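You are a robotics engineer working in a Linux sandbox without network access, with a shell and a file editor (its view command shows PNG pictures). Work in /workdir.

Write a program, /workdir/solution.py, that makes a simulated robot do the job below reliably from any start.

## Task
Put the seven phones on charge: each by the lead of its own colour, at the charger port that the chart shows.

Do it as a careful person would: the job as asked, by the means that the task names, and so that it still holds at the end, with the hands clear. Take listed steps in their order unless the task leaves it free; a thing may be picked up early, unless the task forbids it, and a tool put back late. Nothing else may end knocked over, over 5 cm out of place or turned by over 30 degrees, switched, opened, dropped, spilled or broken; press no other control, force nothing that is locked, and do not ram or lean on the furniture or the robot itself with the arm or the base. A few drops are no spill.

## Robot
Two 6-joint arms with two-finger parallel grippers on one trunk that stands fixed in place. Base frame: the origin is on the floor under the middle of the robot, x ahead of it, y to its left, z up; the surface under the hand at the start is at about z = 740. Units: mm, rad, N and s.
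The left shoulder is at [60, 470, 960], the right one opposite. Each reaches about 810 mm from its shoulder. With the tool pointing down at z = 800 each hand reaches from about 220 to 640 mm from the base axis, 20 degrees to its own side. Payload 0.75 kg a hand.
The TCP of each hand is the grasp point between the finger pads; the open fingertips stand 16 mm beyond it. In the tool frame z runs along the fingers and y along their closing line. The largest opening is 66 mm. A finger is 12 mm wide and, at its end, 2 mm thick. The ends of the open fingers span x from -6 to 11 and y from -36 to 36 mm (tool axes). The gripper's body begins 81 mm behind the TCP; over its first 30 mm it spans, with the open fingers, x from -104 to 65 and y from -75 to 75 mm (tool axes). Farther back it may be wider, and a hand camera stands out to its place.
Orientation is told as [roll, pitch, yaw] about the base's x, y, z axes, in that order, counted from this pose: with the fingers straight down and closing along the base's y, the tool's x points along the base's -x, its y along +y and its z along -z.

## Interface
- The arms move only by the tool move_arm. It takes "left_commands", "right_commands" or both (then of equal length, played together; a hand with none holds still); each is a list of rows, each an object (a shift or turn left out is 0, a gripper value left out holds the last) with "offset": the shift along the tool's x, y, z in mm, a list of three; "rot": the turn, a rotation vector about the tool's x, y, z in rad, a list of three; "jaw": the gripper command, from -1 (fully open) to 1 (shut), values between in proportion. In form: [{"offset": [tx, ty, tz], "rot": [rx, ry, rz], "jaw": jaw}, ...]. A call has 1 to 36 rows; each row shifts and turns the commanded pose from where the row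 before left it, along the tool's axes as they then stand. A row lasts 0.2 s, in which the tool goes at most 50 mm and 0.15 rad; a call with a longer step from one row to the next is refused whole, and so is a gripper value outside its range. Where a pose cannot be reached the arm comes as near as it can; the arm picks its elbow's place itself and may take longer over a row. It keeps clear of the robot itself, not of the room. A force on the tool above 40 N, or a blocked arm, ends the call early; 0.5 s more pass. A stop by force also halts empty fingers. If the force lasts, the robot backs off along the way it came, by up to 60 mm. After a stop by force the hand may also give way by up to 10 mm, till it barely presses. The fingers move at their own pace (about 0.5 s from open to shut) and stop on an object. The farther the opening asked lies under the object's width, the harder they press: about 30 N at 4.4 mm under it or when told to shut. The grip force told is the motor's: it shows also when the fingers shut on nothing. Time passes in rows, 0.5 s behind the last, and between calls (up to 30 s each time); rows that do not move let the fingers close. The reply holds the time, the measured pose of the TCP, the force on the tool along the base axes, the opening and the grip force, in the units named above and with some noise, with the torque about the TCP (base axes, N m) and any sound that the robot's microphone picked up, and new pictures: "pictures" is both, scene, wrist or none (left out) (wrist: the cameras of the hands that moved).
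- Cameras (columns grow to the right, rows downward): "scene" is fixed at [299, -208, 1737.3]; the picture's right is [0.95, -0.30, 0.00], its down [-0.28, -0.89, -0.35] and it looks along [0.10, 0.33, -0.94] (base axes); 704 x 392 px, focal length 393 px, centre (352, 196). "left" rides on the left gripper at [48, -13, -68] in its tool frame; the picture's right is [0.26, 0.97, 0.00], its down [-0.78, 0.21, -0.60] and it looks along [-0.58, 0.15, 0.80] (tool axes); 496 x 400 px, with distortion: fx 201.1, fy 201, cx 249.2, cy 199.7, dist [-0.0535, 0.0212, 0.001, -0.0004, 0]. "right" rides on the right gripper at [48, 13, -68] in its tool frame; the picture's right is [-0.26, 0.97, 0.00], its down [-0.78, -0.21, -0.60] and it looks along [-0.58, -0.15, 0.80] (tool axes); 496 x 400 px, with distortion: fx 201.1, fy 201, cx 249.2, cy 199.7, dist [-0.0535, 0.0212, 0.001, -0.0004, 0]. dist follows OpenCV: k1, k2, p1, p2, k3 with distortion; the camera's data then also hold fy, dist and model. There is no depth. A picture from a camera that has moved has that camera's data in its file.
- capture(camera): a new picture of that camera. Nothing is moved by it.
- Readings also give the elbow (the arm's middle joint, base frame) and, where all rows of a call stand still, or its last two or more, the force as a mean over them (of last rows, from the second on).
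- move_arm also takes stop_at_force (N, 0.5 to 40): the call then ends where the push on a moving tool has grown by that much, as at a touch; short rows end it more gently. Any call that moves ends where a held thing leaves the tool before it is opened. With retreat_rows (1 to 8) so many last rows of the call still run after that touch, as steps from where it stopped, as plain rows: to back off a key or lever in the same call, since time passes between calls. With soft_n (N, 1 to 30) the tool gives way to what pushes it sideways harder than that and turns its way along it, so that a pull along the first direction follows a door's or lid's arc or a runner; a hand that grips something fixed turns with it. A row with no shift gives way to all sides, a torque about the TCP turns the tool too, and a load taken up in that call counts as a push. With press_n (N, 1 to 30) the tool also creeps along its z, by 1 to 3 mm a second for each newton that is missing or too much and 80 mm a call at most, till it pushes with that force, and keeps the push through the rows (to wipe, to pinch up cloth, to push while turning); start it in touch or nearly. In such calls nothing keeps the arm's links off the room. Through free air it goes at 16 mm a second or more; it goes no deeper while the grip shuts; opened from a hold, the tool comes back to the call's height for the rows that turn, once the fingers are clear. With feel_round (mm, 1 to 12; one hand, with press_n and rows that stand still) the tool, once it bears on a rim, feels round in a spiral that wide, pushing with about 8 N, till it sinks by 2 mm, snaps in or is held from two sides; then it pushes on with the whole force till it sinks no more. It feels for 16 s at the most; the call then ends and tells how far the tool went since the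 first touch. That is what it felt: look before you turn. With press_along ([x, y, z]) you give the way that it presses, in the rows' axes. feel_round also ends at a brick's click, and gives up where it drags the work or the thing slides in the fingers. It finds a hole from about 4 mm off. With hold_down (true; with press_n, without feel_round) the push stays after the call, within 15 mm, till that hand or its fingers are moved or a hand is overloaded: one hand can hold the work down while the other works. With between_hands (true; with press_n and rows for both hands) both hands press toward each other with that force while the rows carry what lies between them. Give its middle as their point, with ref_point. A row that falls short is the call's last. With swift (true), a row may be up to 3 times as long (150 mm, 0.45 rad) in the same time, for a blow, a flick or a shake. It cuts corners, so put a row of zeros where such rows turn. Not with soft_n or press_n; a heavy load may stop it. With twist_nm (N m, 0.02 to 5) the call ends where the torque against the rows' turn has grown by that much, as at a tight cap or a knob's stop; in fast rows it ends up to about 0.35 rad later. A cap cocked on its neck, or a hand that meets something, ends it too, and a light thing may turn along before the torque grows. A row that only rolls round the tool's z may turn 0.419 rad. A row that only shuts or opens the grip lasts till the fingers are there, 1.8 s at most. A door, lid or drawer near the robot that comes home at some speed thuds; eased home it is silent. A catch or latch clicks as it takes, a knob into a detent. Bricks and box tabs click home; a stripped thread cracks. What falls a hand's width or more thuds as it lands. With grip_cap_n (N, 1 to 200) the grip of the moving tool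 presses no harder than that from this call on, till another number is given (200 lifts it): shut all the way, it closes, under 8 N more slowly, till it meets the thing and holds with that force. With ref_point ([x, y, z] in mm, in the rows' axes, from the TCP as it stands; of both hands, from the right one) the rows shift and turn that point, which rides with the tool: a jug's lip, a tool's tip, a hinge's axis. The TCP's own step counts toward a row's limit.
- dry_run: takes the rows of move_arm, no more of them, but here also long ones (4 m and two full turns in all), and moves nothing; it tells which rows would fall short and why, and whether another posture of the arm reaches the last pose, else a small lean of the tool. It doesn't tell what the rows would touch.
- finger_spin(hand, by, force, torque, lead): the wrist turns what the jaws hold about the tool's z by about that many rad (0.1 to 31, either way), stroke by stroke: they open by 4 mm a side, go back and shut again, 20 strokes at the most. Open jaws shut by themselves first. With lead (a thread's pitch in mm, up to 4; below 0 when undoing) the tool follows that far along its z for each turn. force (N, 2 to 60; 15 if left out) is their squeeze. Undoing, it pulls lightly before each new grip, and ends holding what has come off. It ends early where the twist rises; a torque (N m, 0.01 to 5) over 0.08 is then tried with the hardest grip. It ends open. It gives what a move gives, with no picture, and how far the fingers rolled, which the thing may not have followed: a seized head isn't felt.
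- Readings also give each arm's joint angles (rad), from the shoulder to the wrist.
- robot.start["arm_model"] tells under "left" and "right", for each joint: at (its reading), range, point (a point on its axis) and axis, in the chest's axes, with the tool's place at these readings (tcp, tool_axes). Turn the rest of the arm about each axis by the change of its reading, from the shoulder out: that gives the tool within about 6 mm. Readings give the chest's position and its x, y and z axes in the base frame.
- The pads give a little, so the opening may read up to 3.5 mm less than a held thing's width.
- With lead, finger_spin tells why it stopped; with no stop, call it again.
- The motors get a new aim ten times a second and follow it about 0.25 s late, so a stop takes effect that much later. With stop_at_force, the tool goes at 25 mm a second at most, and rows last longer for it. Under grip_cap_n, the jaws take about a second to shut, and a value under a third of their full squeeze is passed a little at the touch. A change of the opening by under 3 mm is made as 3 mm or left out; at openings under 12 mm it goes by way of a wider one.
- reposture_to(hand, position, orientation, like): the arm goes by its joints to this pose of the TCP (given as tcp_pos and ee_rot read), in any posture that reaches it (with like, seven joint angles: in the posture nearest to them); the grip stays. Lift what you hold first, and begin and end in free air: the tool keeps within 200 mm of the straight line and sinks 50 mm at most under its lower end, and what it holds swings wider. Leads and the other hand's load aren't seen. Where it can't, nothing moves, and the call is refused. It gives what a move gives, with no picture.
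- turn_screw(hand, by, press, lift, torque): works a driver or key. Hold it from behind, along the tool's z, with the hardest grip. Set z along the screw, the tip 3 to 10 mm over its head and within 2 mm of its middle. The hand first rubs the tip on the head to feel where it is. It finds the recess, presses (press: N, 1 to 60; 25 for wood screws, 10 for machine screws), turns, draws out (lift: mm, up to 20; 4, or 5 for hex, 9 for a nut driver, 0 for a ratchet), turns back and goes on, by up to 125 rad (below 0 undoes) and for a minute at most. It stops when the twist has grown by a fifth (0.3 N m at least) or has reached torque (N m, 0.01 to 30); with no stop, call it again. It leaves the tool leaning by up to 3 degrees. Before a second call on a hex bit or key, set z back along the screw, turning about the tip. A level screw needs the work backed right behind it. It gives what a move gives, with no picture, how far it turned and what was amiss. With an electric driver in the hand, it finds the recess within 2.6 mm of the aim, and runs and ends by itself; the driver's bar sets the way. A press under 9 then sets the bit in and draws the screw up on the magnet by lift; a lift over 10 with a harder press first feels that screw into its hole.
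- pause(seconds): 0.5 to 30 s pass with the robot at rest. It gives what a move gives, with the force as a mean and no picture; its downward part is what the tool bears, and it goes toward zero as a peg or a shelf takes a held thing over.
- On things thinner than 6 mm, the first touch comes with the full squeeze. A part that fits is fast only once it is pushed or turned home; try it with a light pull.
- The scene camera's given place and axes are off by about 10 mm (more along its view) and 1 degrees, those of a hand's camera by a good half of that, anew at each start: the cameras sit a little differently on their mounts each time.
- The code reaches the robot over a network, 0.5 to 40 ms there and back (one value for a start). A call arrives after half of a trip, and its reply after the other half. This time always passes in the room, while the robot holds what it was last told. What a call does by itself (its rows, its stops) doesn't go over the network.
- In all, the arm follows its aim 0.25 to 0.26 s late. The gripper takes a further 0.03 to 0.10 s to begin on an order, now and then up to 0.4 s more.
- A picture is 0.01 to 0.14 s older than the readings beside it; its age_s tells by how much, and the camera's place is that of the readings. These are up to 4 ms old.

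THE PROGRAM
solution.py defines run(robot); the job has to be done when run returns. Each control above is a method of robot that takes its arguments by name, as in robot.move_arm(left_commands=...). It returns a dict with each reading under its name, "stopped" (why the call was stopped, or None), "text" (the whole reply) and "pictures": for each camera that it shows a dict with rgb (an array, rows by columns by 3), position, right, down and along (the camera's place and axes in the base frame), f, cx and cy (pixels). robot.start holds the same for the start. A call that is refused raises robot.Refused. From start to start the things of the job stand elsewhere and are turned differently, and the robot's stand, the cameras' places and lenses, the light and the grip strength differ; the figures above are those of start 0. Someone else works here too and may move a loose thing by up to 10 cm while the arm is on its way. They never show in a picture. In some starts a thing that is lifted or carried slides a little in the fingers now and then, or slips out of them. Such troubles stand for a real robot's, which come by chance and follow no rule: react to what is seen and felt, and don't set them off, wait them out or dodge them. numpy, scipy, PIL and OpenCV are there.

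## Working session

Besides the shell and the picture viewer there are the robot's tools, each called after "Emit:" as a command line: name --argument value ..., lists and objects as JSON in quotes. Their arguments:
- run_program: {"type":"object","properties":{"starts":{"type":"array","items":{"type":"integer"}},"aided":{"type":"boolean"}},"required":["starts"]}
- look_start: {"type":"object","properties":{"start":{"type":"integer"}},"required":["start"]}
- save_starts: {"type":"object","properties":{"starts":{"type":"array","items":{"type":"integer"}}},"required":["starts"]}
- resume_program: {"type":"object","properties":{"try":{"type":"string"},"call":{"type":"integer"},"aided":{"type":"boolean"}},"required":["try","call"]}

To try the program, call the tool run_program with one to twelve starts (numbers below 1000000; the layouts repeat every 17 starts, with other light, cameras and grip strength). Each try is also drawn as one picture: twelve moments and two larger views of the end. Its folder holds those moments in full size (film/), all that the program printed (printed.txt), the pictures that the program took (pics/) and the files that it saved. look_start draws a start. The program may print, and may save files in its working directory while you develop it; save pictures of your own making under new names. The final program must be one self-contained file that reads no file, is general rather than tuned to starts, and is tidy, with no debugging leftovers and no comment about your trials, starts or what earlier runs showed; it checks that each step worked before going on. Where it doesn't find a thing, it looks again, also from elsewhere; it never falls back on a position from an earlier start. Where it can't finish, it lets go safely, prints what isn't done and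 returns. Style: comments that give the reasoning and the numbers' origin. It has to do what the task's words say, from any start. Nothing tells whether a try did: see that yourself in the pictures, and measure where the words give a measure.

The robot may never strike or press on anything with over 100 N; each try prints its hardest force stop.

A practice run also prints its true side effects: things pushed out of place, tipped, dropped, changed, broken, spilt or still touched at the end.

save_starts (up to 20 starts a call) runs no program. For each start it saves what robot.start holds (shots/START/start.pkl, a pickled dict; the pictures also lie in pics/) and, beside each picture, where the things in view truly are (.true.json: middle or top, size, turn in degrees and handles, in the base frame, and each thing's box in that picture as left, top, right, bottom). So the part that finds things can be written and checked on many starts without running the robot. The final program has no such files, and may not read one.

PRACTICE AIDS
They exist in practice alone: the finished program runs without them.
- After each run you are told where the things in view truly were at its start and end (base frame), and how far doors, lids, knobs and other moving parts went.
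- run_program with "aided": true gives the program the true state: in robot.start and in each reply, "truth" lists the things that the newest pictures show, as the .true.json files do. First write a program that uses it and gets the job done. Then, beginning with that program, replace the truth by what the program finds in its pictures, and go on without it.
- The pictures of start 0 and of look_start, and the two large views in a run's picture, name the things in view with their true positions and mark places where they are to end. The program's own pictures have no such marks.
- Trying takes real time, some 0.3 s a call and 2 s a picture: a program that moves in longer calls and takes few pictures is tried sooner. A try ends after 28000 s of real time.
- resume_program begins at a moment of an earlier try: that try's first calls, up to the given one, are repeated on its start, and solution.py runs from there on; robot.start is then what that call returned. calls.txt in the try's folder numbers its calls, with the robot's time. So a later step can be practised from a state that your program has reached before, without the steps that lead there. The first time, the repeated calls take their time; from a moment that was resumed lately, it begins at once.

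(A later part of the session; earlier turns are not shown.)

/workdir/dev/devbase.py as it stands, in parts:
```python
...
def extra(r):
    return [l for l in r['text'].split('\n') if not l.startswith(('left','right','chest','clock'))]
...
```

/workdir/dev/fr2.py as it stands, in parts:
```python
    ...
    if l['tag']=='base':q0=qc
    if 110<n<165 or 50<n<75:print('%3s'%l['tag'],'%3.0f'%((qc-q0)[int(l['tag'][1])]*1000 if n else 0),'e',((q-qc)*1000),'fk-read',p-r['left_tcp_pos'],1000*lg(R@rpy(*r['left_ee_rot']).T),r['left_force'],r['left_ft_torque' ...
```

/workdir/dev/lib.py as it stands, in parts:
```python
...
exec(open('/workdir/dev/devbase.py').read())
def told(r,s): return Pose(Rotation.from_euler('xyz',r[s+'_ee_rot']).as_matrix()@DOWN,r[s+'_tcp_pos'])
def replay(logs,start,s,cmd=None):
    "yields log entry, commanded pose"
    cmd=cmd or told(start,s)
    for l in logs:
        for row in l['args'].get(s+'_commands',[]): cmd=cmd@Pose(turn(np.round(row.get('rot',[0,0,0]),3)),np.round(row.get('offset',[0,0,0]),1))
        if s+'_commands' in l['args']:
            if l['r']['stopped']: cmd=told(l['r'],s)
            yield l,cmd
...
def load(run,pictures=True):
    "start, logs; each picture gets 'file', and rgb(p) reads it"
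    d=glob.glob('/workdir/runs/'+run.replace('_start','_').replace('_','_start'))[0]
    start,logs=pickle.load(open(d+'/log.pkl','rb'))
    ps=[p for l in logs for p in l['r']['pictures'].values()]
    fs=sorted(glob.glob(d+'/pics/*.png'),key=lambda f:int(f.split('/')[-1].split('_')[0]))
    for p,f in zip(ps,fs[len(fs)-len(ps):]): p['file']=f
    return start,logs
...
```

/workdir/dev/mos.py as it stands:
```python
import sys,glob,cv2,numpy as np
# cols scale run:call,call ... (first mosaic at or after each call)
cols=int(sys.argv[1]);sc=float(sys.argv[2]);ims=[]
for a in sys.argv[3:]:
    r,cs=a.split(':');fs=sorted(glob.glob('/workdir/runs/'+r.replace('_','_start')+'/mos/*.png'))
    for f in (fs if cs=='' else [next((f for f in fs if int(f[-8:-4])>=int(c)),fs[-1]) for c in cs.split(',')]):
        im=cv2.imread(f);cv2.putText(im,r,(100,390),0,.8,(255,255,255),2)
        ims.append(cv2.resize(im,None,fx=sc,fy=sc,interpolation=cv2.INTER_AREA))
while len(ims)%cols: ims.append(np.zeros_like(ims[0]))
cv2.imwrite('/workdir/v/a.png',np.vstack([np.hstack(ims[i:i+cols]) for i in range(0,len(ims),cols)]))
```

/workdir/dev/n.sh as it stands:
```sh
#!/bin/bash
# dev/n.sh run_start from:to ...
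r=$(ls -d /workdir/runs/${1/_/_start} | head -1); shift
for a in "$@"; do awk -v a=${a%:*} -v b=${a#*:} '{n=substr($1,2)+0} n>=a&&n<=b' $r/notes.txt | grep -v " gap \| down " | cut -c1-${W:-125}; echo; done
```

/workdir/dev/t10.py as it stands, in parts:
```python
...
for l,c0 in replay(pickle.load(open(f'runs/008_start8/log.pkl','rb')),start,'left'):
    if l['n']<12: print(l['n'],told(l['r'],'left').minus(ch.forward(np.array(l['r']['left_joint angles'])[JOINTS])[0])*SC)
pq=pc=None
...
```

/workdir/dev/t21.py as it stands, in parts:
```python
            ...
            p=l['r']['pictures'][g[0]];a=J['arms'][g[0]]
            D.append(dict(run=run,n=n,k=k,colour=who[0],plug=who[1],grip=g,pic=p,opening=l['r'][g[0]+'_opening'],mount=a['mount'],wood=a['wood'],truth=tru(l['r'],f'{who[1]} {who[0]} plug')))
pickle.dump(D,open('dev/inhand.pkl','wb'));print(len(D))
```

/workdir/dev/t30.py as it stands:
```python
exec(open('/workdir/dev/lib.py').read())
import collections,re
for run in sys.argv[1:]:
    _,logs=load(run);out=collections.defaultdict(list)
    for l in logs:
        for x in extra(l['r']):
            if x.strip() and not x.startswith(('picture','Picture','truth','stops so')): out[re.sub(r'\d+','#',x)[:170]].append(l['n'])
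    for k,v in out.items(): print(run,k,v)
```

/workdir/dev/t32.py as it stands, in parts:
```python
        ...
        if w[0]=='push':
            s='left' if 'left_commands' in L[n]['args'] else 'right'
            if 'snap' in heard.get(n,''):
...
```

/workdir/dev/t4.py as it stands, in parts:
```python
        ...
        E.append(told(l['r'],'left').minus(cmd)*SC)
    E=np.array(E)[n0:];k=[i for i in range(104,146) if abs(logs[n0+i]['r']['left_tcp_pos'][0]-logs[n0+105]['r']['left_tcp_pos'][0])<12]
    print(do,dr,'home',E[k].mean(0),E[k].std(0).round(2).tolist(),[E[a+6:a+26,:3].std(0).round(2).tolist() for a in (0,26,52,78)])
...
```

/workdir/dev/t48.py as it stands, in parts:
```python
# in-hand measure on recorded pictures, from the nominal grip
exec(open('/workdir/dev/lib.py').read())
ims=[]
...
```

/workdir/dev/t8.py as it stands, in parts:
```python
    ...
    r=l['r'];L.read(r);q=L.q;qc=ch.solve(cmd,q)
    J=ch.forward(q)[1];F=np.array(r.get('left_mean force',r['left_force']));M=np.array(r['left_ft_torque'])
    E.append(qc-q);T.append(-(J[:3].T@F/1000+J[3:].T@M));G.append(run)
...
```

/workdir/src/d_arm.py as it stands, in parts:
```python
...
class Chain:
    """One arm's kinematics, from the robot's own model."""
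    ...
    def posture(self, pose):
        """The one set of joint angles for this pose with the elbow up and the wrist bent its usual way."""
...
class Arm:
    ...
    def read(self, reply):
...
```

View /workdir/v/a.png

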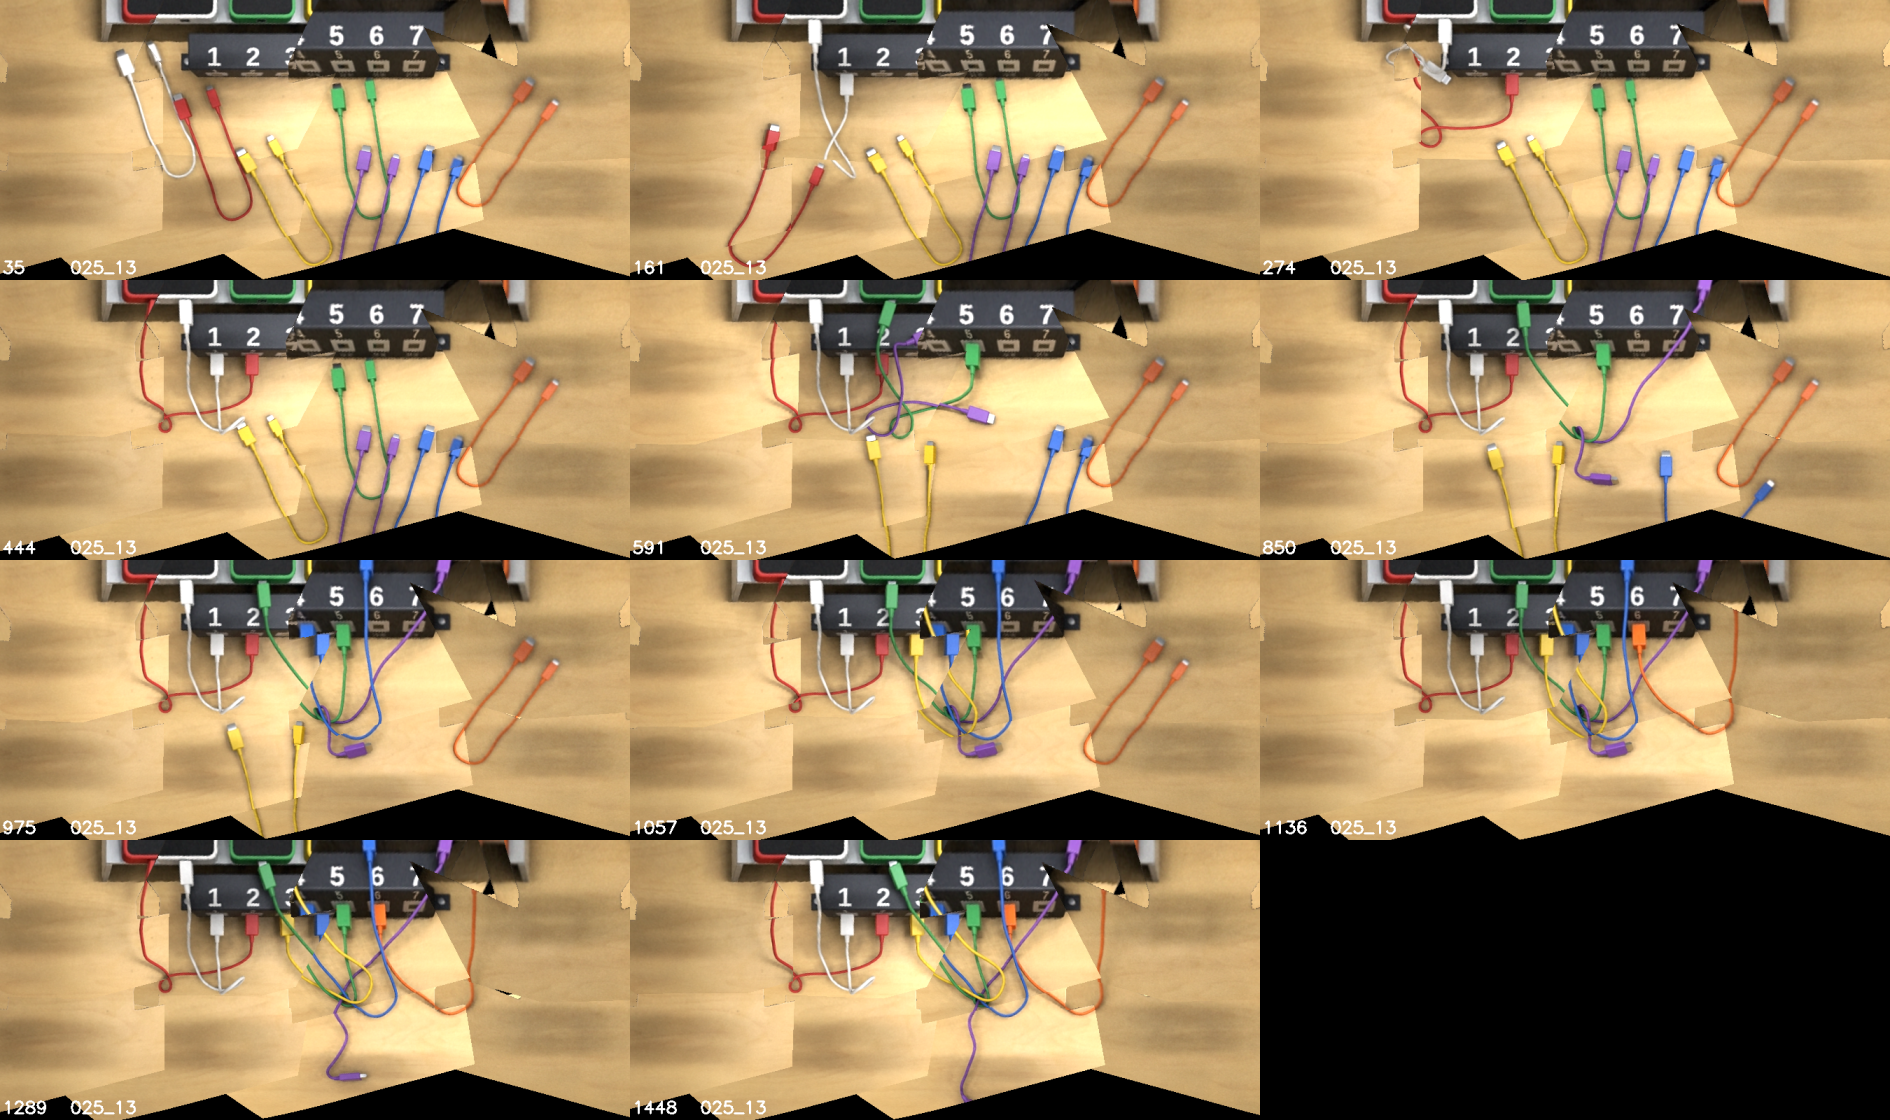

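```bash
cd /workdir && F='  gap\|  feel\|  push\|locate\|  seen'; W=200 dev/n.sh 025_13 30:76 | grep -v "$F"; grep " order " runs/025_start13/notes.txt | head -4 | cut -c1-220; echo; W=150 dev/n.sh 025_13 190:275 | grep -v "$F"; python dev/t30.py 025_5 025_7 025_16 025_10 025_11 025_9 025_4 | cut -c1-60,130-260
```

```text
#37   find [-82.75 138.     0.  ] narrow 0.69 0.69 [ 44.88 234.31   3.82] 22.49
#38   find [-70. 138.   0.] narrow 0.72 0.72 [ 44.84 234.43   3.89] 22.47
#39 order white red green purple blue yellow orange 15.55 [('wr', 4.9), ('ry', 1.1), ('gp', 1.2), ('gy', 2.0), ('pb', 3.0), ('bo', 3.3)]
#39 ===== room red wide
#40   find [-45.52 188.36   0.  ] narrow 0.86 0.56 [-18.49 149.71   4.42] 20.24
#40   find [-45.52 188.36   0.  ] wide 0.82 0.82 [-32.62 193.63   5.69] 19.46
#40   hemmed 0 0
#40   place [-50.   280.     4.38] 0.98 0.98
#41   place [-50.   280.     4.38] 0.98 0.98
#41   shift left 30.00 15
#43   aim 0.96 78 [-0.94 -0.7  -0.05 -4.51 -1.75  1.04] [-33.56 192.93   5.65]
#44   aim 1.00 81 [ 0.44  0.08 -0.54 -1.28 -1.78 -0.25] [-33.13 193.01   5.11]
#49   shut 16.50 24.30 [-0.03  0.35  0.71 -0.18 -0.4   0.41]
#50   lay on edge 22 -0.73
#56 ===== room red narrow
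#57 TROUBLE stopped in row 18 (left hand): the force on the tool passed its limit at 40 N (the readings are from after the stop); the commanded pose is now the measured one
#58 ===== room red narrow
#59   find [-30.6  145.05   0.  ] wide 0.98 0.68 [-31.35 260.01   4.44] 17.93
#59   find [-30.6  145.05   0.  ] narrow 0.89 0.89 [-16.84 145.83   4.22] -9.49
#59   hemmed 0 0
#59   place [-160.  170.    4.] 1.71 1.64
#60   place [-140.  190.    4.] 1.45 1.45
#60   shift left 20.00 15
#62   aim 1.00 68 [ 0.2   0.06 -0.06 -0.31 -2.61  0.23] [-16.64 145.89   4.16]
#63   aim 1.00 67 [ 1.11 -0.04 -0.92 -0.45 -0.68 -0.24] [-15.54 145.85   3.24]
#68   shut 11.90 24.20 [ 0.51  0.    0.66 -0.64 -1.01  0.23]
#69   lay flat 78.00 0.00
#75 ===== white wide 21.41
#76   find [ 17.28 271.14   0.  ] wide 0.94 0.94 [ 45.27 276.98   5.  ] -20.91
#76   find [ 17.28 271.14   0.  ] narrow 0.80 0.50 [ 40.1  262.59   3.65] -10.36
#76   hemmed 0 0
#76   grip (14 12.18 left 15.00 21)

#39 order white red green purple blue yellow orange 15.55 [('wr', 4.9), ('ry', 1.1), ('gp', 1.2), ('gy', 2.0), ('pb', 3.0), ('bo', 3.3)]
#161 order red green purple blue yellow orange 9.53 [('gp', 1.2), ('gy', 2.0), ('pb', 3.0), ('bo', 3.3)]
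#274 order white green purple blue yellow orange 9.89 [('gp', 1.2), ('gy', 2.4), ('pb', 3.0), ('bo', 3.3)]
#444 order green purple blue yellow orange 9.53 [('gp', 0.8), ('gy', 2.4), ('pb', 3.0), ('bo', 3.3)]

#193   relaxed [8.64 0.14 0.46] [-5.6  2.3  7.5] True
#196 ===== red narrow 34.23
#197   find [-141.55  183.66    0.  ] narrow 0.92 0.92 [-106.59  174.12    3.99] 68.90
#198   hemmed 119 3
#200   drag 5.83 narrow [-106.59  174.12    3.99] 68.90 [-156.39  177.76    4.  ] [-169.14  177.76    4.21] left 30.00 12
#202   aim 0.99 66 [ 0.51  0.91 -1.86 -1.14  1.9  -0.75] [-106.08  175.03    2.13]
#203   aim 1.00 67 [-1.86  2.21  0.27 -1.37  1.36  4.12] [-107.94  177.24    2.4 ]
#208   shut 12.20 23.90 [ 3.45 -0.59  1.33 -0.87 -1.46 -4.45]
#214   sitting red wide 0.86 [-0.57 -0.13  0.67 -0.09  1.64 -0.1 ] ([500.0, 182.0, 760.0] -90.00 91)
#215   sitting white narrow 0.88 [-0.43  0.27  0.05 -0.21  1.25  0.27] ([550.0, 258.0, 796.0] 91.00 90)
#216   sitting white wide 0.30 [ 3.09 -0.42  0.25  0.19 -2.84  0.77] ([436.0, 242.0, 748.0] -126.00 73)
#217   sitting white wide 0.17 [-0.68 -0.39  0.27  0.04 -5.54  0.77] ([436.0, 242.0, 748.0] -126.00 73)
#218   sitting white wide 0.23 [ 3.07  0.68  0.13  0.29 -1.84 -0.95] ([436.0, 242.0, 748.0] -126.00 73)
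#218 UNSEAT white wide
#218 ===== red narrow 40.29
#219   find [-169.14  177.76    0.  ] narrow 0.78 0.78 [-149.34  197.38    3.9 ] 59.87
#219   hemmed 84 33
#221   drag -0.58 bare [-173.77  148.66    2.  ] 83.83 [-212.4   138.31    2.  ] [-180.27  165.55    3.14] left 0.00 0
#228   shut 2.20 24.00 [ 0.11  1.39  0.21 -0.55 -0.97  0.06]
#233 ===== red narrow 43.17
#234   find [-180.27  165.55    0.  ] narrow 0.79 0.79 [-153.06  153.2     4.11] 22.24
#234   grip (14 6.62 left 25.00 21)
#236   aim 0.90 60 [ 0.55  0.15 -2.27  1.28  3.24 -0.59] [-152.51  153.34    1.85]
#237   aim 0.82 55 [ 1.01  0.54 -0.15  1.09 -2.61  0.07] [-151.51  153.88    1.7 ]
#242   shut 11.90 24.30 [-0.69  1.84  0.06 -0.63 -0.86 -0.02]
#245   measure 0.85 33 [-1.72  0.23  1.75 -0.2  -1.11  0.59] 11.90
#246   measure 0.85 33 [-0.11  0.05  0.05 -0.08  0.27  0.2 ] 11.90
#263   relaxed [ 5.13  0.56 -0.38] [-7.4  2.3  5.1] True
#265 ===== survey 44.52
#274 order white green purple blue yellow orange 9.89 [('gp', 1.2), ('gy', 2.4), ('pb', 3.0), ('bo', 3.3)]
#274 ===== white wide 52.20

025_5 heard: snap [112, 149, 228, 268, 328, 365, 408, 492, 5
025_5 heard: pop [455, 868]
025_5 stopped in row # (right hand): the force on the tool pmmanded pose is now the measured one [774]
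025_5 stopped in row # (left hand): the held thing left the 
025_5 stopped in row # (left hand): the force on the tool ch's line, as far along as the tool got [855]
025_7 heard: snap [61, 107, 166, 200, 243, 277, 337, 461, 50
025_7 stopped in row # (left hand): the held thing left the 
025_7 stopped in row # (left hand): the arm was blocked; the
025_16 heard: snap [78, 116, 159, 241, 283, 316, 393, 425, 4
025_16 heard: pop [177]
025_10 heard: snap [100, 135, 210, 243, 288, 356, 461, 497, 
025_10 stopped in row # (left hand): the force on the tool pmmanded pose is now the measured one [402, 422, 443]
025_11 heard: snap [97, 156, 233, 265, 306, 341, 383, 417, 4
025_11 stopped in row # (left hand): the force on the tool pmmanded pose is now the measured one [134]
025_11 stopped in row # (right hand): the force on the tool ommanded pose is now the measured one [701]
025_9 heard: snap [122, 365, 438, 472, 516, 551, 595, 629, 6
025_9 stopped in row # (right hand): the arm was blocked; th
025_9 stopped in row # (right hand): the force on the tool pmmanded pose is now the measured one [327, 940]
025_9 stopped in row # (left hand): the force on the tool pamanded pose is now the measured one [719, 749]
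025_4 heard: snap [112, 211, 257, 295, 336, 394, 838, 890, 9
025_4 stopped in row # (left hand): the force on the tool pamanded pose is now the measured one [141, 187, 505, 528, 549, 572, 597, 659, 683, 765, 785, 1049]
025_4 stopped in row # (left hand): the arm was blocked; the
```

```bash
cd /workdir && cat src/d_arm.py
```

```text
# ---------------------------------------------------------------- the arms

DOWN = np.diag([-1.0, 1.0, -1.0])  # the tool's axes with the fingers straight down
JOINTS = [0, 1, 3, 4, 5, 6]  # the third of the seven readings belongs to no joint


def aim(point, lean, heading=0.0):
    """A hand pose whose fingers lean forward from straight down and face along `heading`."""
    return Pose(turn(heading * Z) @ turn(-lean * Y) @ DOWN, point)


class Chain:
    """One arm's kinematics, from the robot's own model."""

    def __init__(self, start, side):
        model = start["arm_model"][side]
        chest = np.array(start["chest position"])
        self.at = np.array(model["at"])[JOINTS]
        self.limits = np.array(model["range"])[JOINTS]
        self.points = np.array(model["point"])[JOINTS] + chest
        self.axes = unit(np.array(model["axis"])[JOINTS])
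        self.tool = Pose(Rotation.from_matrix(np.array(model["tool_axes"]).T).as_matrix(), model["tcp"] + chest)

    def forward(self, q):
        """Tool pose and its Jacobian."""
        link, points, axes = Pose(), [], []
        for point, axis, R in zip(self.points, self.axes, turn(self.axes * (q - self.at)[:, None])):
            points.append(link(point))
            axes.append(link.R @ axis)
            link = link @ Pose(R, point - R @ point)
        tool = link @ self.tool
        return tool, np.vstack([np.cross(axes, tool.p - np.array(points)).T, np.array(axes).T])

    def solve(self, pose, q):
        """Joint angles near q that give this pose, or None."""
        q = np.array(q, float)
        for _ in range(40):
            tool, J = self.forward(q)
            step = np.linalg.lstsq(J, pose.minus(tool), rcond=None)[0]
            if abs(step).max() < 1e-6:
                return q
            q += step * min(1, 0.4 / abs(step).max())
        return None

    def posture(self, pose):
        """The one set of joint angles for this pose with the elbow up and the wrist bent its usual way."""
        away = pose.p - self.points[0]
        turned = self.axes[0, 2] * np.arctan2(away[1], away[0])
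        q = self.solve(pose, [turned, 0.6, 1.6, -0.5, 0.8, turned + 0.5])
        if q is not None and np.sin(q[4]) < 0:
            q = self.solve(pose, q * [1, 1, 1, 1, -1, 1] + [0, 0, 0, np.pi, 0, np.pi])
        if q is None:
            return None
        q = (q + np.pi) % (2 * np.pi) - np.pi
        return q if ((q > self.limits[:, 0] + 0.02) & (q < self.limits[:, 1] - 0.02)).all() else None


class Arm:
    """Moves one hand in the station's frame and learns, from every picture, where it truly is.

    A Kalman filter holds the station's place in the base frame (x, y, z, yaw), the six joints'
    zero errors, what is left of the camera mount's error, and a small local error (gear play)
    that fades as the hand moves on.
    """
    STATIC = np.r_[100, 100, 4, 0.2, np.array([1.2, 0.6, 0.6, 3.5, 2, 3.5]) * DEG, [0.7] * 3, [0.3 * DEG] * 3]
    LOCAL = np.r_[[0.5] * 3, [0.15 * DEG] * 3]
    STIFFNESS = 1e3 * np.array([76, 220, 232, 58, 120, 20])  # N mm per rad, from torque and lag in a push

    def __init__(self, robot, side):
        self.robot, self.side = robot, side
        self.sign = 1 if side == "left" else -1
        self.chain = Chain(robot.start, side)
        self.mount = nominal_mount(side)
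        self.state = np.r_[500.0, 100.0, TABLE_Z, np.zeros(19)]  # a rough middle of the table
        self.doubt = np.diag(np.r_[self.STATIC, self.LOCAL] ** 2)
        self.q = self.wood = None
        self.snaps = self.pops = 0  # plugs heard to latch and to come out while this arm moved
        self.read(robot.start)
        self.command = self.told

    def read(self, reply):
        def own(name):
            return np.array(reply[f"{self.side}_{name}"], float)
        self.told = Pose(Rotation.from_euler("xyz", own("ee_rot")).as_matrix() @ DOWN, own("tcp_pos"))
        # Joint readings come in steps of 0.1 degree, 1 mm at the hand; the pose reads ten times finer.
        coarse = own("joint angles")[JOINTS]
        tool, J = self.chain.forward(coarse)
        weighted = J.T @ spread([0.05] * 3, [0.03 * DEG] * 3)
        q = coarse + np.linalg.solve(weighted @ J + spread([0.1 * DEG] * 6), weighted @ self.told.minus(tool))
        if self.q is not None:
            keep = np.r_[np.ones(16), np.full(6, np.exp(-abs(q - self.q).sum() / 0.3))]
            self.state *= keep
            self.doubt = self.doubt * np.outer(keep, keep) + np.diag(np.r_[np.zeros(16), self.LOCAL ** 2] * (1 - keep ** 2))
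        self.q, self.reply = q, reply
        self.opening, self.force = float(own("opening")), own("force")
        self.snaps += (reply.get("heard") or "").count("snap")
        self.pops += (reply.get("heard") or "").count("pop")

    @staticmethod
    def station_in_base(state):
        return Pose(turn(state[3] * Z), state[:3])

    def in_base(self, vector):
        return turn(self.state[3] * Z) @ vector

    def camera_at(self, q, state):
        tool = self.chain.forward(q + state[4:10])[0]
        return (self.station_in_base(state).inv() @ tool @ self.mount.moved(state[10:16])).moved(state[16:])

    @property
    def camera(self):
        return self.camera_at(self.q, self.state)

    @property
    def hand(self):
        return self.camera @ self.mount.inv()

    def joints_for(self, hand):
        """The readings at which the fingers would truly have this pose, or None."""
        camera = (hand @ self.mount).moved(-self.state[16:])
        q = self.chain.posture(self.station_in_base(self.state) @ camera @ self.mount.moved(self.state[10:16]).inv())
        return None if q is None else q - self.state[4:10]

    # ---- seeing

    def picture(self):
        picture = Picture(self.reply["pictures"][self.side])
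        picture.fingers = finger_mask(picture, self.mount, self.opening)
        self.wood = wood_in(picture) if self.wood is None else self.wood
        picture.balanced = (picture.rgb * WOOD / self.wood).astype(np.float32)
        return picture

    def camera_slopes(self):
        camera = self.camera
        return slopes(lambda step: self.camera_at(self.q, self.state + step).minus(camera), len(self.state))

    def learn(self, fit):
        """Takes in a measured camera pose."""
        before = self.state
        noise = np.linalg.inv(fit.information + spread([1e3] * 3, [10] * 3))
        for _ in range(3):
            H = self.camera_slopes()
            gain = self.doubt @ H.T @ np.linalg.inv(H @ self.doubt @ H.T + noise)
            self.state = before + gain @ (fit.pose.minus(self.camera) + H @ (self.state - before))
        self.doubt = self.doubt - gain @ H @ self.doubt

    def locate(self, picture, afresh=False, covered=0):
        """Matches the station to the picture and learns from it. Returns the fit, or None."""
        hidden = cv2.dilate(picture.fingers | covered, np.ones((7, 7)))

        def usable(camera, edges, uv):
            return ~behind_charger(camera.p, edges.points) & (sample(hidden, uv) == 0)

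        H = self.camera_slopes()
        doubt = H @ self.doubt @ H.T
        if afresh:
            guesses = search_station(picture, self.told @ self.mount, hidden)
            prior = spread([20] * 3, [3 * DEG] * 3)
        else:
            draws = np.random.default_rng(0).multivariate_normal(np.zeros(6), doubt, 12)
            guesses = [self.camera] + [self.camera.moved(1.5 * draw) for draw in draws]
            prior = np.linalg.inv(9 * doubt)
        fits = []
        for guess in guesses:
            fits.append(fit_edges([(picture, picture.value, STATION, usable)], guess, prior, (5, 4, 3, 2, 2, 1.5, 1.5)))
            if fits[-1].share > 0.8 and not afresh:
                break
        # A right match seats over 80 % of the edges that leads do not cover, a wrong one under half.
        fit = max(fits, key=lambda f: len(f.seated), default=None)
        if fit is None or fit.share < 0.55 or len(fit.seated) < 25:
            return None
        self.learn(fit)
        return fit

    # ---- moving

    def rows_to(self, pose, pace=35.0, count=1):
        """Rows that take the command straight to this base-frame pose at `pace` mm a row."""
        start, change, rows = self.command, pose.minus(self.command), []
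        count = max(count, int(np.ceil(max(np.linalg.norm(change[:3]) / pace, np.linalg.norm(change[3:]) / 0.12))))
        for k in range(1, count + 1):
            # The robot keeps only tenths of a millimetre of a row, so the rest is carried on.
            step = self.command.inv() @ start.moved(change * k / count)
            offset, rot = step.p.round(1), turn_vector(step.R).round(3)
            rows.append({"offset": offset.tolist(), "rot": rot.tolist()})
            self.command = self.command @ Pose(turn(rot), offset)
        return rows

    def play(self, rows, look, **options):
        for first in range(0, len(rows), 36):
            if look and first + 36 >= len(rows):
                options["pictures"] = "wrist"
            try:
                self.read(self.robot.move_arm(**{f"{self.side}_commands": rows[first:first + 36]}, **options))
                stop = self.reply["stopped"]
            except self.robot.Refused as refusal:
                stop = refusal
            if stop:
                self.command = self.told
                raise Trouble(stop)

    def finish(self, rows, opening=None, look=False, **options):
        """Plays the rows, with the fingers going to `opening` on the way, and comes to rest."""
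        # A picture is older than its readings, so the arm must stand still before it is taken.
        rows = rows + [{}, {}]
        if opening is not None:
            rows[0]["jaw"] = 1 - opening / 33
        self.play(rows, look, **options)

    def needs(self, hand):
        q = self.joints_for(hand)
        if q is None:
            raise Trouble(f"the {self.side} hand cannot reach {hand.p.round()}")
        return q

    def go(self, hand, pace=20.0, **more):
        """Straight to this hand pose."""
        self.finish(self.rows_to(self.chain.forward(self.needs(hand))[0], pace), **more)
        self.check_arrival()

    def check_arrival(self):
        # Near its own body the robot stops short without saying so, and takes further rows from there.
        if np.linalg.norm(self.command.p - self.told.p) > 35:
            self.command = self.told
            raise Trouble(f"the {self.side} hand stopped short")

    def swing(self, q, **more):
        """To these joint angles by the joints, which never folds the wrist through its dead point."""
        start = self.chain.solve(self.command, self.q)
        start = self.q if start is None else start
        goal = self.chain.forward(q)[0].p
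        count = int(max(abs(q - start).max() / 0.12, np.linalg.norm(goal - self.command.p) / 32)) + 1
        floor, rows = min(goal[2], self.command.p[2]), []
        for k in range(1, count + 1):
            # The joints' way is an arc, which must not sag toward the table.
            pose = self.chain.forward(start + (q - start) * k / count)[0]
            rows += self.rows_to(pose.shifted(max(floor - pose.p[2], 0) * Z), 45.0)
        self.finish(rows, **more)
        self.check_arrival()

    def travel(self, hand, **more):
        self.swing(self.needs(hand), **more)

    def nudge(self, shift, pace=10.0, **more):
        """Shifts the command, and so keeps what earlier nudges did against the joints' friction."""
        self.finish(self.rows_to(self.command.shifted(self.in_base(shift)), pace, 2), **more)

    def descend(self, hand):
        """From just above this pose: down in short steps, each correcting the last. Returns whether it got there."""
        for height, gain in ((11, 0.8), (7.5, 0.6), (4, 0.5), (0.7, 0.4)):
            self.nudge((hand.p + height * Z - self.hand.p) * [gain, gain, 1])
            note('  down', height, self.hand.minus(hand) * SC, self.force)  #dev
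        return self.hand.p[2] < hand.p[2] + 3.5  # a cord's thickness would be 4

    def rise(self):
        """Up to where the fingertips pass 25 mm over the phones."""
        if self.hand.p[2] < 100:
            self.nudge((105 - self.hand.p[2]) * Z, pace=20)

    def grip(self, opening, look=False):
        self.finish([{}], opening, look)

    def ease(self, hand):
        """Degrees to spare at this pose before the wrist's dead point, a joint's stop or a straight elbow."""
        q = self.joints_for(hand)
        if q is None:
            return -np.inf
        # Dry runs tell that the robot's stand stops a low hand where its camera comes to x = 200.
        tool = self.chain.forward(q)[0]
        if tool(self.mount.p)[0] < 215 and tool.p[2] < TABLE_Z + 85:
            return -np.inf
        stops = np.minimum(q - self.chain.limits[:, 0], self.chain.limits[:, 1] - q).min()
        return min(q[4] - 8 * DEG, 2 * (stops - 2 * DEG), (q[2] - 30 * DEG) / 2, (130 * DEG - abs(q[3])) / 3) / DEG

    def give(self, point, force):
        """How far the command must lie beyond the hand (base frame) to push with `force` at its `point`."""
        tool, J = self.chain.forward(self.q)
        force = self.in_base(force)
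        return J @ (J.T @ np.r_[force, np.cross(tool.R @ point, force)] / self.STIFFNESS)


class Trouble(Exception):
    """A step did not work out."""
```

```bash
cd /workdir && cat dev/lib.py | head -40; cat > dev/t50.py <<'E'
# stops outside of pushes
exec(open('/workdir/dev/lib.py').read())
import re
for name in sys.argv[1:]:
  for d in sorted(glob.glob('runs/'+name.replace('_','_start')+('' if '_' in name else '*'))):
    run=d.split('/')[1].replace('start','')
    try: start,logs=load(run)
    except Exception as e: print(run,'no log');continue
    push={int(m[1]) for l in open(d+'/notes.txt') if (m:=re.match(r'#(\d+)\s+push',l))}
    for i,L in enumerate(logs):
        r=L['r']
        if r['stopped'] and L['n'] not in push:
            side='left' if 'left_commands' in L['args'] else 'right';p=logs[i-1]['r']
            print(run,L['n'],side,len(L['args'][side+'_commands']),r['stopped'][:75],'|',p[side+'_tcp_pos'],'->',r[side+'_tcp_pos'],np.round(r[side+'_ee_rot'],2),r[side+'_force'],r[side+'_opening'])
E
python dev/t50.py 025 024
```

```text
import pickle,glob,time,sys
exec(''.join(open(f).read() for f in sorted(glob.glob('/workdir/src/[a-y]_*.py'))))
exec(open('/workdir/dev/devbase.py').read())
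def told(r,s): return Pose(Rotation.from_euler('xyz',r[s+'_ee_rot']).as_matrix()@DOWN,r[s+'_tcp_pos'])
def replay(logs,start,s,cmd=None):
    "yields log entry, commanded pose"
    cmd=cmd or told(start,s)
    for l in logs:
        for row in l['args'].get(s+'_commands',[]): cmd=cmd@Pose(turn(np.round(row.get('rot',[0,0,0]),3)),np.round(row.get('offset',[0,0,0]),1))
        if s+'_commands' in l['args']:
            if l['r']['stopped']: cmd=told(l['r'],s)
            yield l,cmd
class Fake:
    def __init__(s,start): s.start=start;s.n=0
def grid(ims,cols,out='v/a.png'):
    ims=list(ims)
    while len(ims)%cols: ims.append(np.zeros_like(ims[0]))
    cv2.imwrite(out,np.vstack([np.hstack(ims[i:i+cols]) for i in range(0,len(ims),cols)]))
def note(*a): print(*[fmt(x) for x in a])
def views(run,upto=9999):
    "replays the calibration of a Job run; yields (call, arm, picture, log entry)"
    start,logs=load(run)
    arms={s:Arm(Fake(start),s) for s in('left','right')};sh={s:[] for s in arms}
    for l in logs:
        if l['n']>upto: break
        for s,a in arms.items():
            if s+'_commands' not in l['args']: continue
            a.read(l['r'])
            if s not in l['r']['pictures']: continue
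            rgb(l['r']['pictures'][s]);p=a.picture();sh[s].append((p,a.opening))
            if len(sh[s])==2: a.mount=fit_mount(s,sh[s])
            if len(sh[s])>2: a.locate(p,len(sh[s])==3);yield l['n'],a,p,l

def load(run,pictures=True):
    "start, logs; each picture gets 'file', and rgb(p) reads it"
    d=glob.glob('/workdir/runs/'+run.replace('_start','_').replace('_','_start'))[0]
    start,logs=pickle.load(open(d+'/log.pkl','rb'))
    ps=[p for l in logs for p in l['r']['pictures'].values()]
    fs=sorted(glob.glob(d+'/pics/*.png'),key=lambda f:int(f.split('/')[-1].split('_')[0]))
    for p,f in zip(ps,fs[len(fs)-len(ps):]): p['file']=f
025_13 57 left 18 stopped in row 18 (left hand): the force on the tool passed its limit at 40 | [410.3, 336.5, 832.6] -> [479.5, 215.7, 772.5] [ 0.64  0.21 -0.01] [9.7, -9.3, 2.3] 64.5
025_13 838 left 18 stopped in row 11 (left hand): the held thing left the tool; the commanded  | [405.1, 26.7, 757.6] -> [369.9, 65.7, 755.1] [-0.   -0.02  0.26] [-1.2, 0.8, 0.1] 0.0
025_5 841 left 6 stopped in row 4 (left hand): the held thing left the tool; the commanded p | [479.6, 192.9, 772.9] -> [467.7, 197.8, 814.8] [-0.04 -0.46  0.04] [2.3, -1.1, 0.5] 0.0
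025_5 855 left 10 stopped in row 7 (left hand): the force on the tool changed by as much as w | [467.1, 186.5, 758.7] -> [466.3, 190.4, 763.4] [-0.11 -0.01  0.03] [-1.1, 0.0, -2.9] 0.0
025_7 75 left 8 stopped in row 8 (left hand): the held thing left the tool; the commanded p | [373.0, 264.3, 758.4] -> [368.1, 269.0, 823.8] [ 0.08 -0.43  1.43] [0.3, -1.6, 0.6] 0.0
024_15 693 left 24 stopped in row 12 (left hand): the force on the tool changed by as much as  | [463.6, 121.2, 761.0] -> [448.5, 148.3, 772.4] [-0.03 -0.03  0.75] [-3.5, 3.6, 0.7] 2.4
```

```bash
cd /workdir && cat > /tmp/a.py <<'E'
exec(open('/workdir/dev/lib.py').read())
start,logs=load('025_13')
ch=Chain(start,'left');print(ch.limits)
for l,cmd in replay(logs,start,'left'):
    if 49<=l['n']<=59:
        r=l['r'];print(l['n'],len(l['args']['left_commands']),'cmd',cmd.p,'told',r['left_tcp_pos'],r['left_ee_rot'],r['left_joint angles'],r['left_opening'],r['clock'], ch.posture(cmd));print('   ',extra(r))
E
python /tmp/a.py
```

```text
[[-3.05  3.05]
 [-1.82  1.22]
 [ 0.03  3.11]
 [-3.05  3.05]
 [-1.83  2.2 ]
 [-3.05  3.05]]
49 3 cmd [452.78 276.04 752.8 ] told [456.6, 277.0, 758.2] [0.028, -0.522, 0.302] [0.644, 0.571, 0.0, 1.981, -1.016, 0.517, 1.838] 16.5 130.8 [ 0.65  0.58  1.99 -1.03  0.51  1.85]
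    []
50 4 cmd [452.72 276.06 769.68] told [454.2, 277.2, 765.4] [0.033, -0.508, 0.304] [0.644, 0.548, 0.0, 1.981, -0.955, 0.532, 1.778] 16.7 132.1 [ 0.65  0.53  1.99 -0.97  0.53  1.78]
    []
51 8 cmd [437.41 369.72 779.65] told [438.5, 367.2, 777.8] [0.023, -0.511, -0.058] [0.347, 0.363, 0.0, 2.306, -1.662, 0.164, 1.918] 16.5 134.2 [ 0.34  0.35  2.31 -1.65  0.16  1.9 ]
    []
52 9 cmd [438.11 380.37 778.3 ] told [439.1, 367.2, 778.1] [-0.091, -0.51, -0.002] [0.291, 0.358, 0.0, 2.321, -2.346, 0.073, 2.599] 16.5 135.4 [-0.09  0.49  2.36  1.95  0.71 -1.76]
    []
53 4 cmd [438.08 380.37 770.34] told [442.0, 369.5, 777.4] [-0.098, -0.524, -0.002] [0.279, 0.363, 0.0, 2.323, -2.621, 0.087, 2.862] 16.5 136.7 [-0.09  0.52  2.35  1.97  0.72 -1.8 ]
    []
54 3 cmd [438.08 380.37 770.34] told [441.8, 370.2, 776.7] [-0.1, -0.522, 0.002] [0.276, 0.365, 0.0, 2.325, -2.653, 0.086, 2.896] 27.5 138.1 [-0.09  0.52  2.35  1.97  0.72 -1.8 ]
    []
55 5 cmd [415.15 384.98 808.74] told [415.3, 355.6, 804.4] [-0.099, -0.513, 0.011] [0.356, 0.23, 0.0, 2.395, -1.566, 0.084, 1.883] 27.5 139.6 [-0.11  0.34  2.46  1.86  0.7  -1.69]
    []
56 4 cmd [415.13 384.95 848.74] told [410.3, 336.5, 832.6] [-0.086, -0.497, 0.007] [0.429, 0.145, 0.0, 2.358, -0.695, 0.194, 1.068] 27.5 141.0 [-0.11  0.19  2.46  1.68  0.67 -1.45]
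    []
57 18 cmd [479.5 215.7 772.5] told [479.5, 215.7, 772.5] [0.639, 0.206, -0.007] [0.691, 1.178, 0.0, 0.7, -0.379, 1.817, 0.627] 64.5 145.3 [ 0.69  1.18  0.7  -0.38  1.82  0.63]
    ['stops so far: 1, the hardest at 40 N', 'stopped in row 18 (left hand): the force on the tool passed its limit at 40 N (the readings are from after the stop); the commanded pose is now the measured one']
58 6 cmd [479.48 215.69 843.77] told [476.0, 217.2, 831.2] [0.649, 0.22, -0.002] [0.693, 1.075, 0.0, 0.71, -0.387, 1.92, 0.588] 61.6 147.0 [ 0.69  1.06  0.69 -0.39  1.93  0.58]
    ['stops so far: 1, the hardest at 40 N']
59 8 cmd [494.19 238.28 843.32] told [493.0, 237.6, 836.2] [-0.004, 0.143, -0.047] [0.468, 0.707, 0.0, 1.26, 0.065, 1.306, 0.398] 65.9 149.2 [0.46 0.7  1.25 0.06 1.32 0.39]
    ['stops so far: 1, the hardest at 40 N']
```

```bash
cd /workdir && F='  gap\|  feel\|  push\|locate\|  seen'; W=150 dev/n.sh 025_5 412:506 | grep -v "$F"; W=150 dev/n.sh 025_5 812:880 | grep -v "$F"; cat > /tmp/a.py <<'E'
exec(open('/workdir/dev/lib.py').read())
start,logs=load('025_5')
ch=Chain(start,'left')
for l,cmd in replay(logs,start,'left'):
    if 424<=l['n']<=446:
        r=l['r'];print(l['n'],len(l['args']['left_commands']),'cmd',cmd.p,'told',r['left_tcp_pos'],r['left_ee_rot'],r['left_joint angles'],r['left_opening'],r['left_force'])
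E
python /tmp/a.py
```

```text
#412 ===== purple wide 67.65
#413   find [-104.62  -38.36    0.  ] wide 0.96 0.96 [-89.15 -28.82   4.02] 32.46
#413   hemmed 139 0
#415   drag 6.11 bare [-136.45 -122.96    2.  ] -85.54 [-146.8  -161.59    2.  ] [-111.08  -64.5     3.14] right 0.00 0
#422   shut 1.60 33.10 [-1.29 -0.01  0.89  0.55 -0.47  0.24]
#427 ===== purple wide 70.79
#428   find [-111.08  -64.5     0.  ] wide 0.84 0.84 [-113.72  -74.39    4.46] 27.16
#428   hemmed 100 0
#430   drag -0.03 bare [-160.03 -104.79    2.  ] 67.21 [-217.99 -120.32    2.  ] [-178.64 -103.36    3.18] left 0.00 0
#438   shut 1.80 32.80 [-0.49  0.39  1.58 -0.2  -0.51 -0.71]
#440 TROUBLE the left hand stopped short
#443 ===== purple wide 73.38
#444 TROUBLE the left hand stopped short
#444 ===== tug purple wide
#446   drag 0.26 bare [-164.77 -116.81    2.  ] 47.99 [-238.39  -74.31    2.  ] [-188.55  -78.38    2.  ] right 0.00 0
#453   shut 1.60 33.20 [-3.35  0.59  0.79  0.28 -0.48 -0.  ]
#459   sitting purple narrow 0.72 [ 0.97  0.22  0.48 -0.14  3.05 -1.63] None
#460   sitting blue narrow 0.19 [ 1.5  -0.44 -0.    0.05  1.29  0.04] ([442.0, -25.0, 744.0] -118.00 90)
#462   sitting blue narrow 0.04 [-0.58  0.41 -0.02  0.1   0.34 -0.08] ([442.0, -25.0, 744.0] -118.00 90)
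#464   sitting blue narrow 0.00 [-0.88 -0.6  -0.14  0.02  0.17 -0.72] ([442.0, -25.0, 744.0] -118.00 90)
#464 UNSEAT blue narrow
#464 ===== purple wide 76.98
#465   find [-188.55  -78.38    0.  ] wide 0.96 0.96 [-187.82  -64.57    4.89] 52.17
#465   grip (13.25 0.55 right 25.00 15)
#467   aim 0.98 79 [-0.64 -0.44  0.68  2.44 -1.21 -0.27] [-188.47  -65.02    5.57]
#468   aim 0.87 71 [ 1.04  0.88 -1.65  0.35 -0.62  0.44] [-187.43  -64.14    3.92]
#473   shut 15.90 32.70 [-0.85  0.5   1.54  0.55 -0.61 -0.79]
#476   measure 0.92 49 [-1.19  0.11  2.17 -0.2   0.82  0.01] 15.90
#477   measure 0.91 48 [-0.69  0.1   0.25  0.12  1.18 -0.57] 15.90
#493   relaxed [ 7.05  0.25 -0.65] [-2.4 -0.4  3.9] True
#496 ===== survey 78.93
#506 order blue yellow green orange 1.80 [('yg', 1.5)]
#506 ===== blue narrow 84.82

#813 ===== survey 120.04
#814   sitting orange narrow 1.00 [-0.12  0.09 -0.37  0.12  0.02 -0.56] None
#815   sitting purple narrow 0.75 [0.96 0.11 0.54 0.58 2.71 0.42] None
#816   sitting purple wide 0.85 [-1.15 -0.06  0.39 -0.33  1.87 -0.22] None
#817   sitting orange wide 0.93 [-0.32 -0.03  0.12  1.66 -1.19  2.07] None
#818   sitting blue narrow 0.91 [-1.78  0.14  0.35 -0.1   2.93 -1.43] ([550.0, 6.0, 795.0] -92.00 90)
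#820   sitting green wide 0.83 [ 0.17 -0.01  0.42 -0.66  2.24 -1.67] ([500.0, 44.0, 760.0] -91.00 91)
#821   sitting blue wide 0.55 [-0.63 -0.27  0.14 -0.39 -0.81  1.81] ([500.0, 89.0, 760.0] -87.00 91)
#822   sitting blue wide 0.58 [-1.15  0.14 -0.12  1.64  1.23  3.75] ([500.0, 89.0, 760.0] -87.00 91)
#823   sitting blue wide 0.83 [-0.92 -0.14  0.24 -2.08  1.86  4.13] ([500.0, 89.0, 760.0] -87.00 91)
#824   sitting yellow narrow 1.00 [-0.82 -0.01  0.39  0.12  1.87 -0.23] ([550.0, 90.0, 795.0] -90.00 92)
#825   sitting yellow wide 0.99 [-0.59 -0.08  0.02  0.32  0.57 -0.48] ([500.0, 136.0, 760.0] -90.00 91)
#826   sitting green narrow 0.91 [-0.5   0.15  0.33 -0.07  2.21 -0.75] ([550.0, 174.0, 796.0] -91.00 88)
#827   sitting red wide 0.77 [ -3.98  -0.61  -0.1    0.07 -20.13  -1.19] ([500.0, 182.0, 760.0] -90.00 90)
#827 UNSEAT red wide
#828   sitting white wide 1.00 [-0.51  0.01 -0.1   0.11  1.24 -0.55] ([500.0, 228.0, 760.0] -90.00 90)
#829   sitting white narrow 1.00 [-0.38  0.08  0.09 -0.04  1.91  1.42] ([550.0, 258.0, 795.0] -89.00 90)
#830   sitting red narrow 0.90 [-0.74 -0.17 -0.12  0.07  0.78  0.96] ([550.0, 342.0, 796.0] -89.00 86)
#830 order red 0 []
#830 ===== red wide 128.73
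#831   sitting red wide 0.77 [-0.87 -0.48 -0.49  0.21 -2.54 -0.26] ([500.0, 182.0, 760.0] -90.00 90)
#831   grip (14 7.33 left 30.00 21)
#833   aim 1.00 81 [ 0.69  0.19  0.49 -1.69  2.03 -1.15] [-0.18 91.71 20.16]
#834   aim 0.94 76 [-1.2  -0.42  0.44  1.04  0.77  0.18] [-1.38 91.29 20.6 ]
#839   shut 16.60 32.70 [-0.08 -0.66  1.68 -0.42  0.32 -0.95]
#841 TROUBLE stopped in row 4 (left hand): the held thing left the tool; the commanded pose is now the measured one
#843 ===== red wide 130.32
#844   find [-15.03  91.58   0.  ] wide 0.76 0.76 [-0.32 91.58  4.01] -5.59
#844   hemmed 22 0
#846   drag 2.26 bare [-46.6   93.65   2.  ] 0.48 [-66.6  128.29   2.  ] [-39.2  109.9    3.02] left 0.00 0
#853   shut 0.00 31.70 [-0.21  2.26  0.69 -0.28 -0.22 -0.04]
#855 TROUBLE stopped in row 7 (left hand): the force on the tool changed by as much as was asked; the commanded pose now lies on the row's line, as fa
#858 ===== tug red wide
#859   drag 3.63 bare [-69.62 170.52   2.  ] 61.99 [-169.21  228.02    2.  ] [-111.22  159.19    2.  ] left 0.00 0
#866   shut 1.00 33.00 [-1.39  1.18  0.41  0.38  1.02  0.18]
#871 ===== red wide 135.86
#872   find [-111.22  159.19    0.  ] wide 0.96 0.96 [-133.06  149.92    5.1 ] -42.79
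#872   grip (6.61 1.54 left 15.00 15)
#874   aim 1.00 81 [-0.42 -0.2   0.08 -0.7   3.11 -0.51] [-133.48  149.72    5.17]
#875   aim 0.98 79 [ 0.27 -0.13 -0.75  1.32 -0.46  0.07] [-133.22  149.59    4.42]
#880   shut 15.90 33.20 [-2.69 -0.97  0.76  0.29  0.57 -0.17]

432 20 cmd [349.04 -12.13 843.97] told [347.5, -9.0, 841.1] [0.028, 0.087, 1.169] [0.998, 0.841, 0.0, 0.984, 0.093, 1.292, 2.142] 14.8 [-5.5, 10.3, 0.7]
433 6 cmd [350.19 -12.17 774.96] told [351.3, -14.3, 779.4] [0.017, 0.091, 1.178] [1.0, 0.944, 0.0, 1.0, 0.093, 1.161, 2.142] 14.8 [-0.9, 0.3, 2.3]
434 4 cmd [349.1  -10.42 765.45] told [350.2, -12.3, 770.3] [0.016, 0.091, 1.181] [1.0, 0.949, 0.0, 1.025, 0.093, 1.131, 2.142] 14.8 [-0.4, -1.4, 2.8]
435 4 cmd [349.13 -10.29 761.42] told [350.4, -12.2, 764.9] [0.016, 0.091, 1.181] [0.998, 0.958, 0.0, 1.025, 0.093, 1.121, 2.142] 14.8 [0.2, -0.2, 2.6]
436 4 cmd [349.08 -10.26 759.31] told [350.4, -11.9, 763.7] [0.016, 0.091, 1.181] [0.998, 0.96, 0.0, 1.026, 0.093, 1.117, 2.14] 14.8 [-0.4, -0.9, 2.5]
437 4 cmd [349.03 -10.34 755.1 ] told [350.5, -12.0, 760.5] [0.014, 0.091, 1.181] [0.998, 0.965, 0.0, 1.026, 0.093, 1.112, 2.14] 14.8 [-0.4, 0.3, 6.5]
438 3 cmd [349.03 -10.34 755.1 ] told [349.9, -11.7, 760.4] [0.017, 0.091, 1.181] [0.998, 0.965, 0.0, 1.026, 0.096, 1.114, 2.138] 1.8 [-2.8, 2.6, 7.7]
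439 4 cmd [348.98 -10.37 761.14] told [349.0, -10.3, 760.6] [0.025, 0.087, 1.182] [0.998, 0.965, 0.0, 1.026, 0.096, 1.122, 2.138] 1.8 [-3.2, 4.7, 0.8]
440 14 cmd [293.9  -31.7  763.88] told [332.9, -14.1, 760.7] [-0.05, 0.047, 0.08] [1.035, 0.949, 0.0, 1.056, 0.073, 1.114, 1.082] 1.8 [13.9, -6.5, 0.8]
441 3 cmd [293.9  -31.7  763.88] told [308.3, -25.4, 760.9] [-0.051, 0.06, 0.032] [1.079, 0.948, 0.0, 1.059, 0.086, 1.119, 1.075] 14.6 [3.7, -1.2, 0.7]
442 5 cmd [294.47 -31.69 808.84] told [304.8, -21.3, 791.4] [-0.023, 0.077, 0.028] [1.08, 0.901, 0.0, 1.042, 0.086, 1.215, 1.079] 14.6 [2.3, 1.0, -4.4]
443 5 cmd [296.06 -31.23 864.84] told [305.2, -22.2, 846.9] [-0.019, 0.077, 0.03] [1.08, 0.833, 0.0, 0.981, 0.08, 1.347, 1.091] 14.6 [2.6, -0.1, -4.0]
444 5 cmd [376.95   9.89 844.41] told [379.9, 10.2, 846.5] [-0.084, 0.047, -0.059] [0.93, 0.834, 0.0, 0.981, 0.094, 1.295, 0.848] 66.0 [-0.2, 0.0, 1.3]
445 17 cmd [298.34 449.56 999.02] told [300.8, 447.6, 998.3] [-0.012, 0.003, -0.007] [0.082, -0.363, 0.0, 2.147, 0.014, 1.361, 0.072] 66.0 [4.7, -1.2, 0.6]
```

```bash
cd /workdir && python dev/mos.py 3 0.7 025_5:
```

```text
(no output)
```

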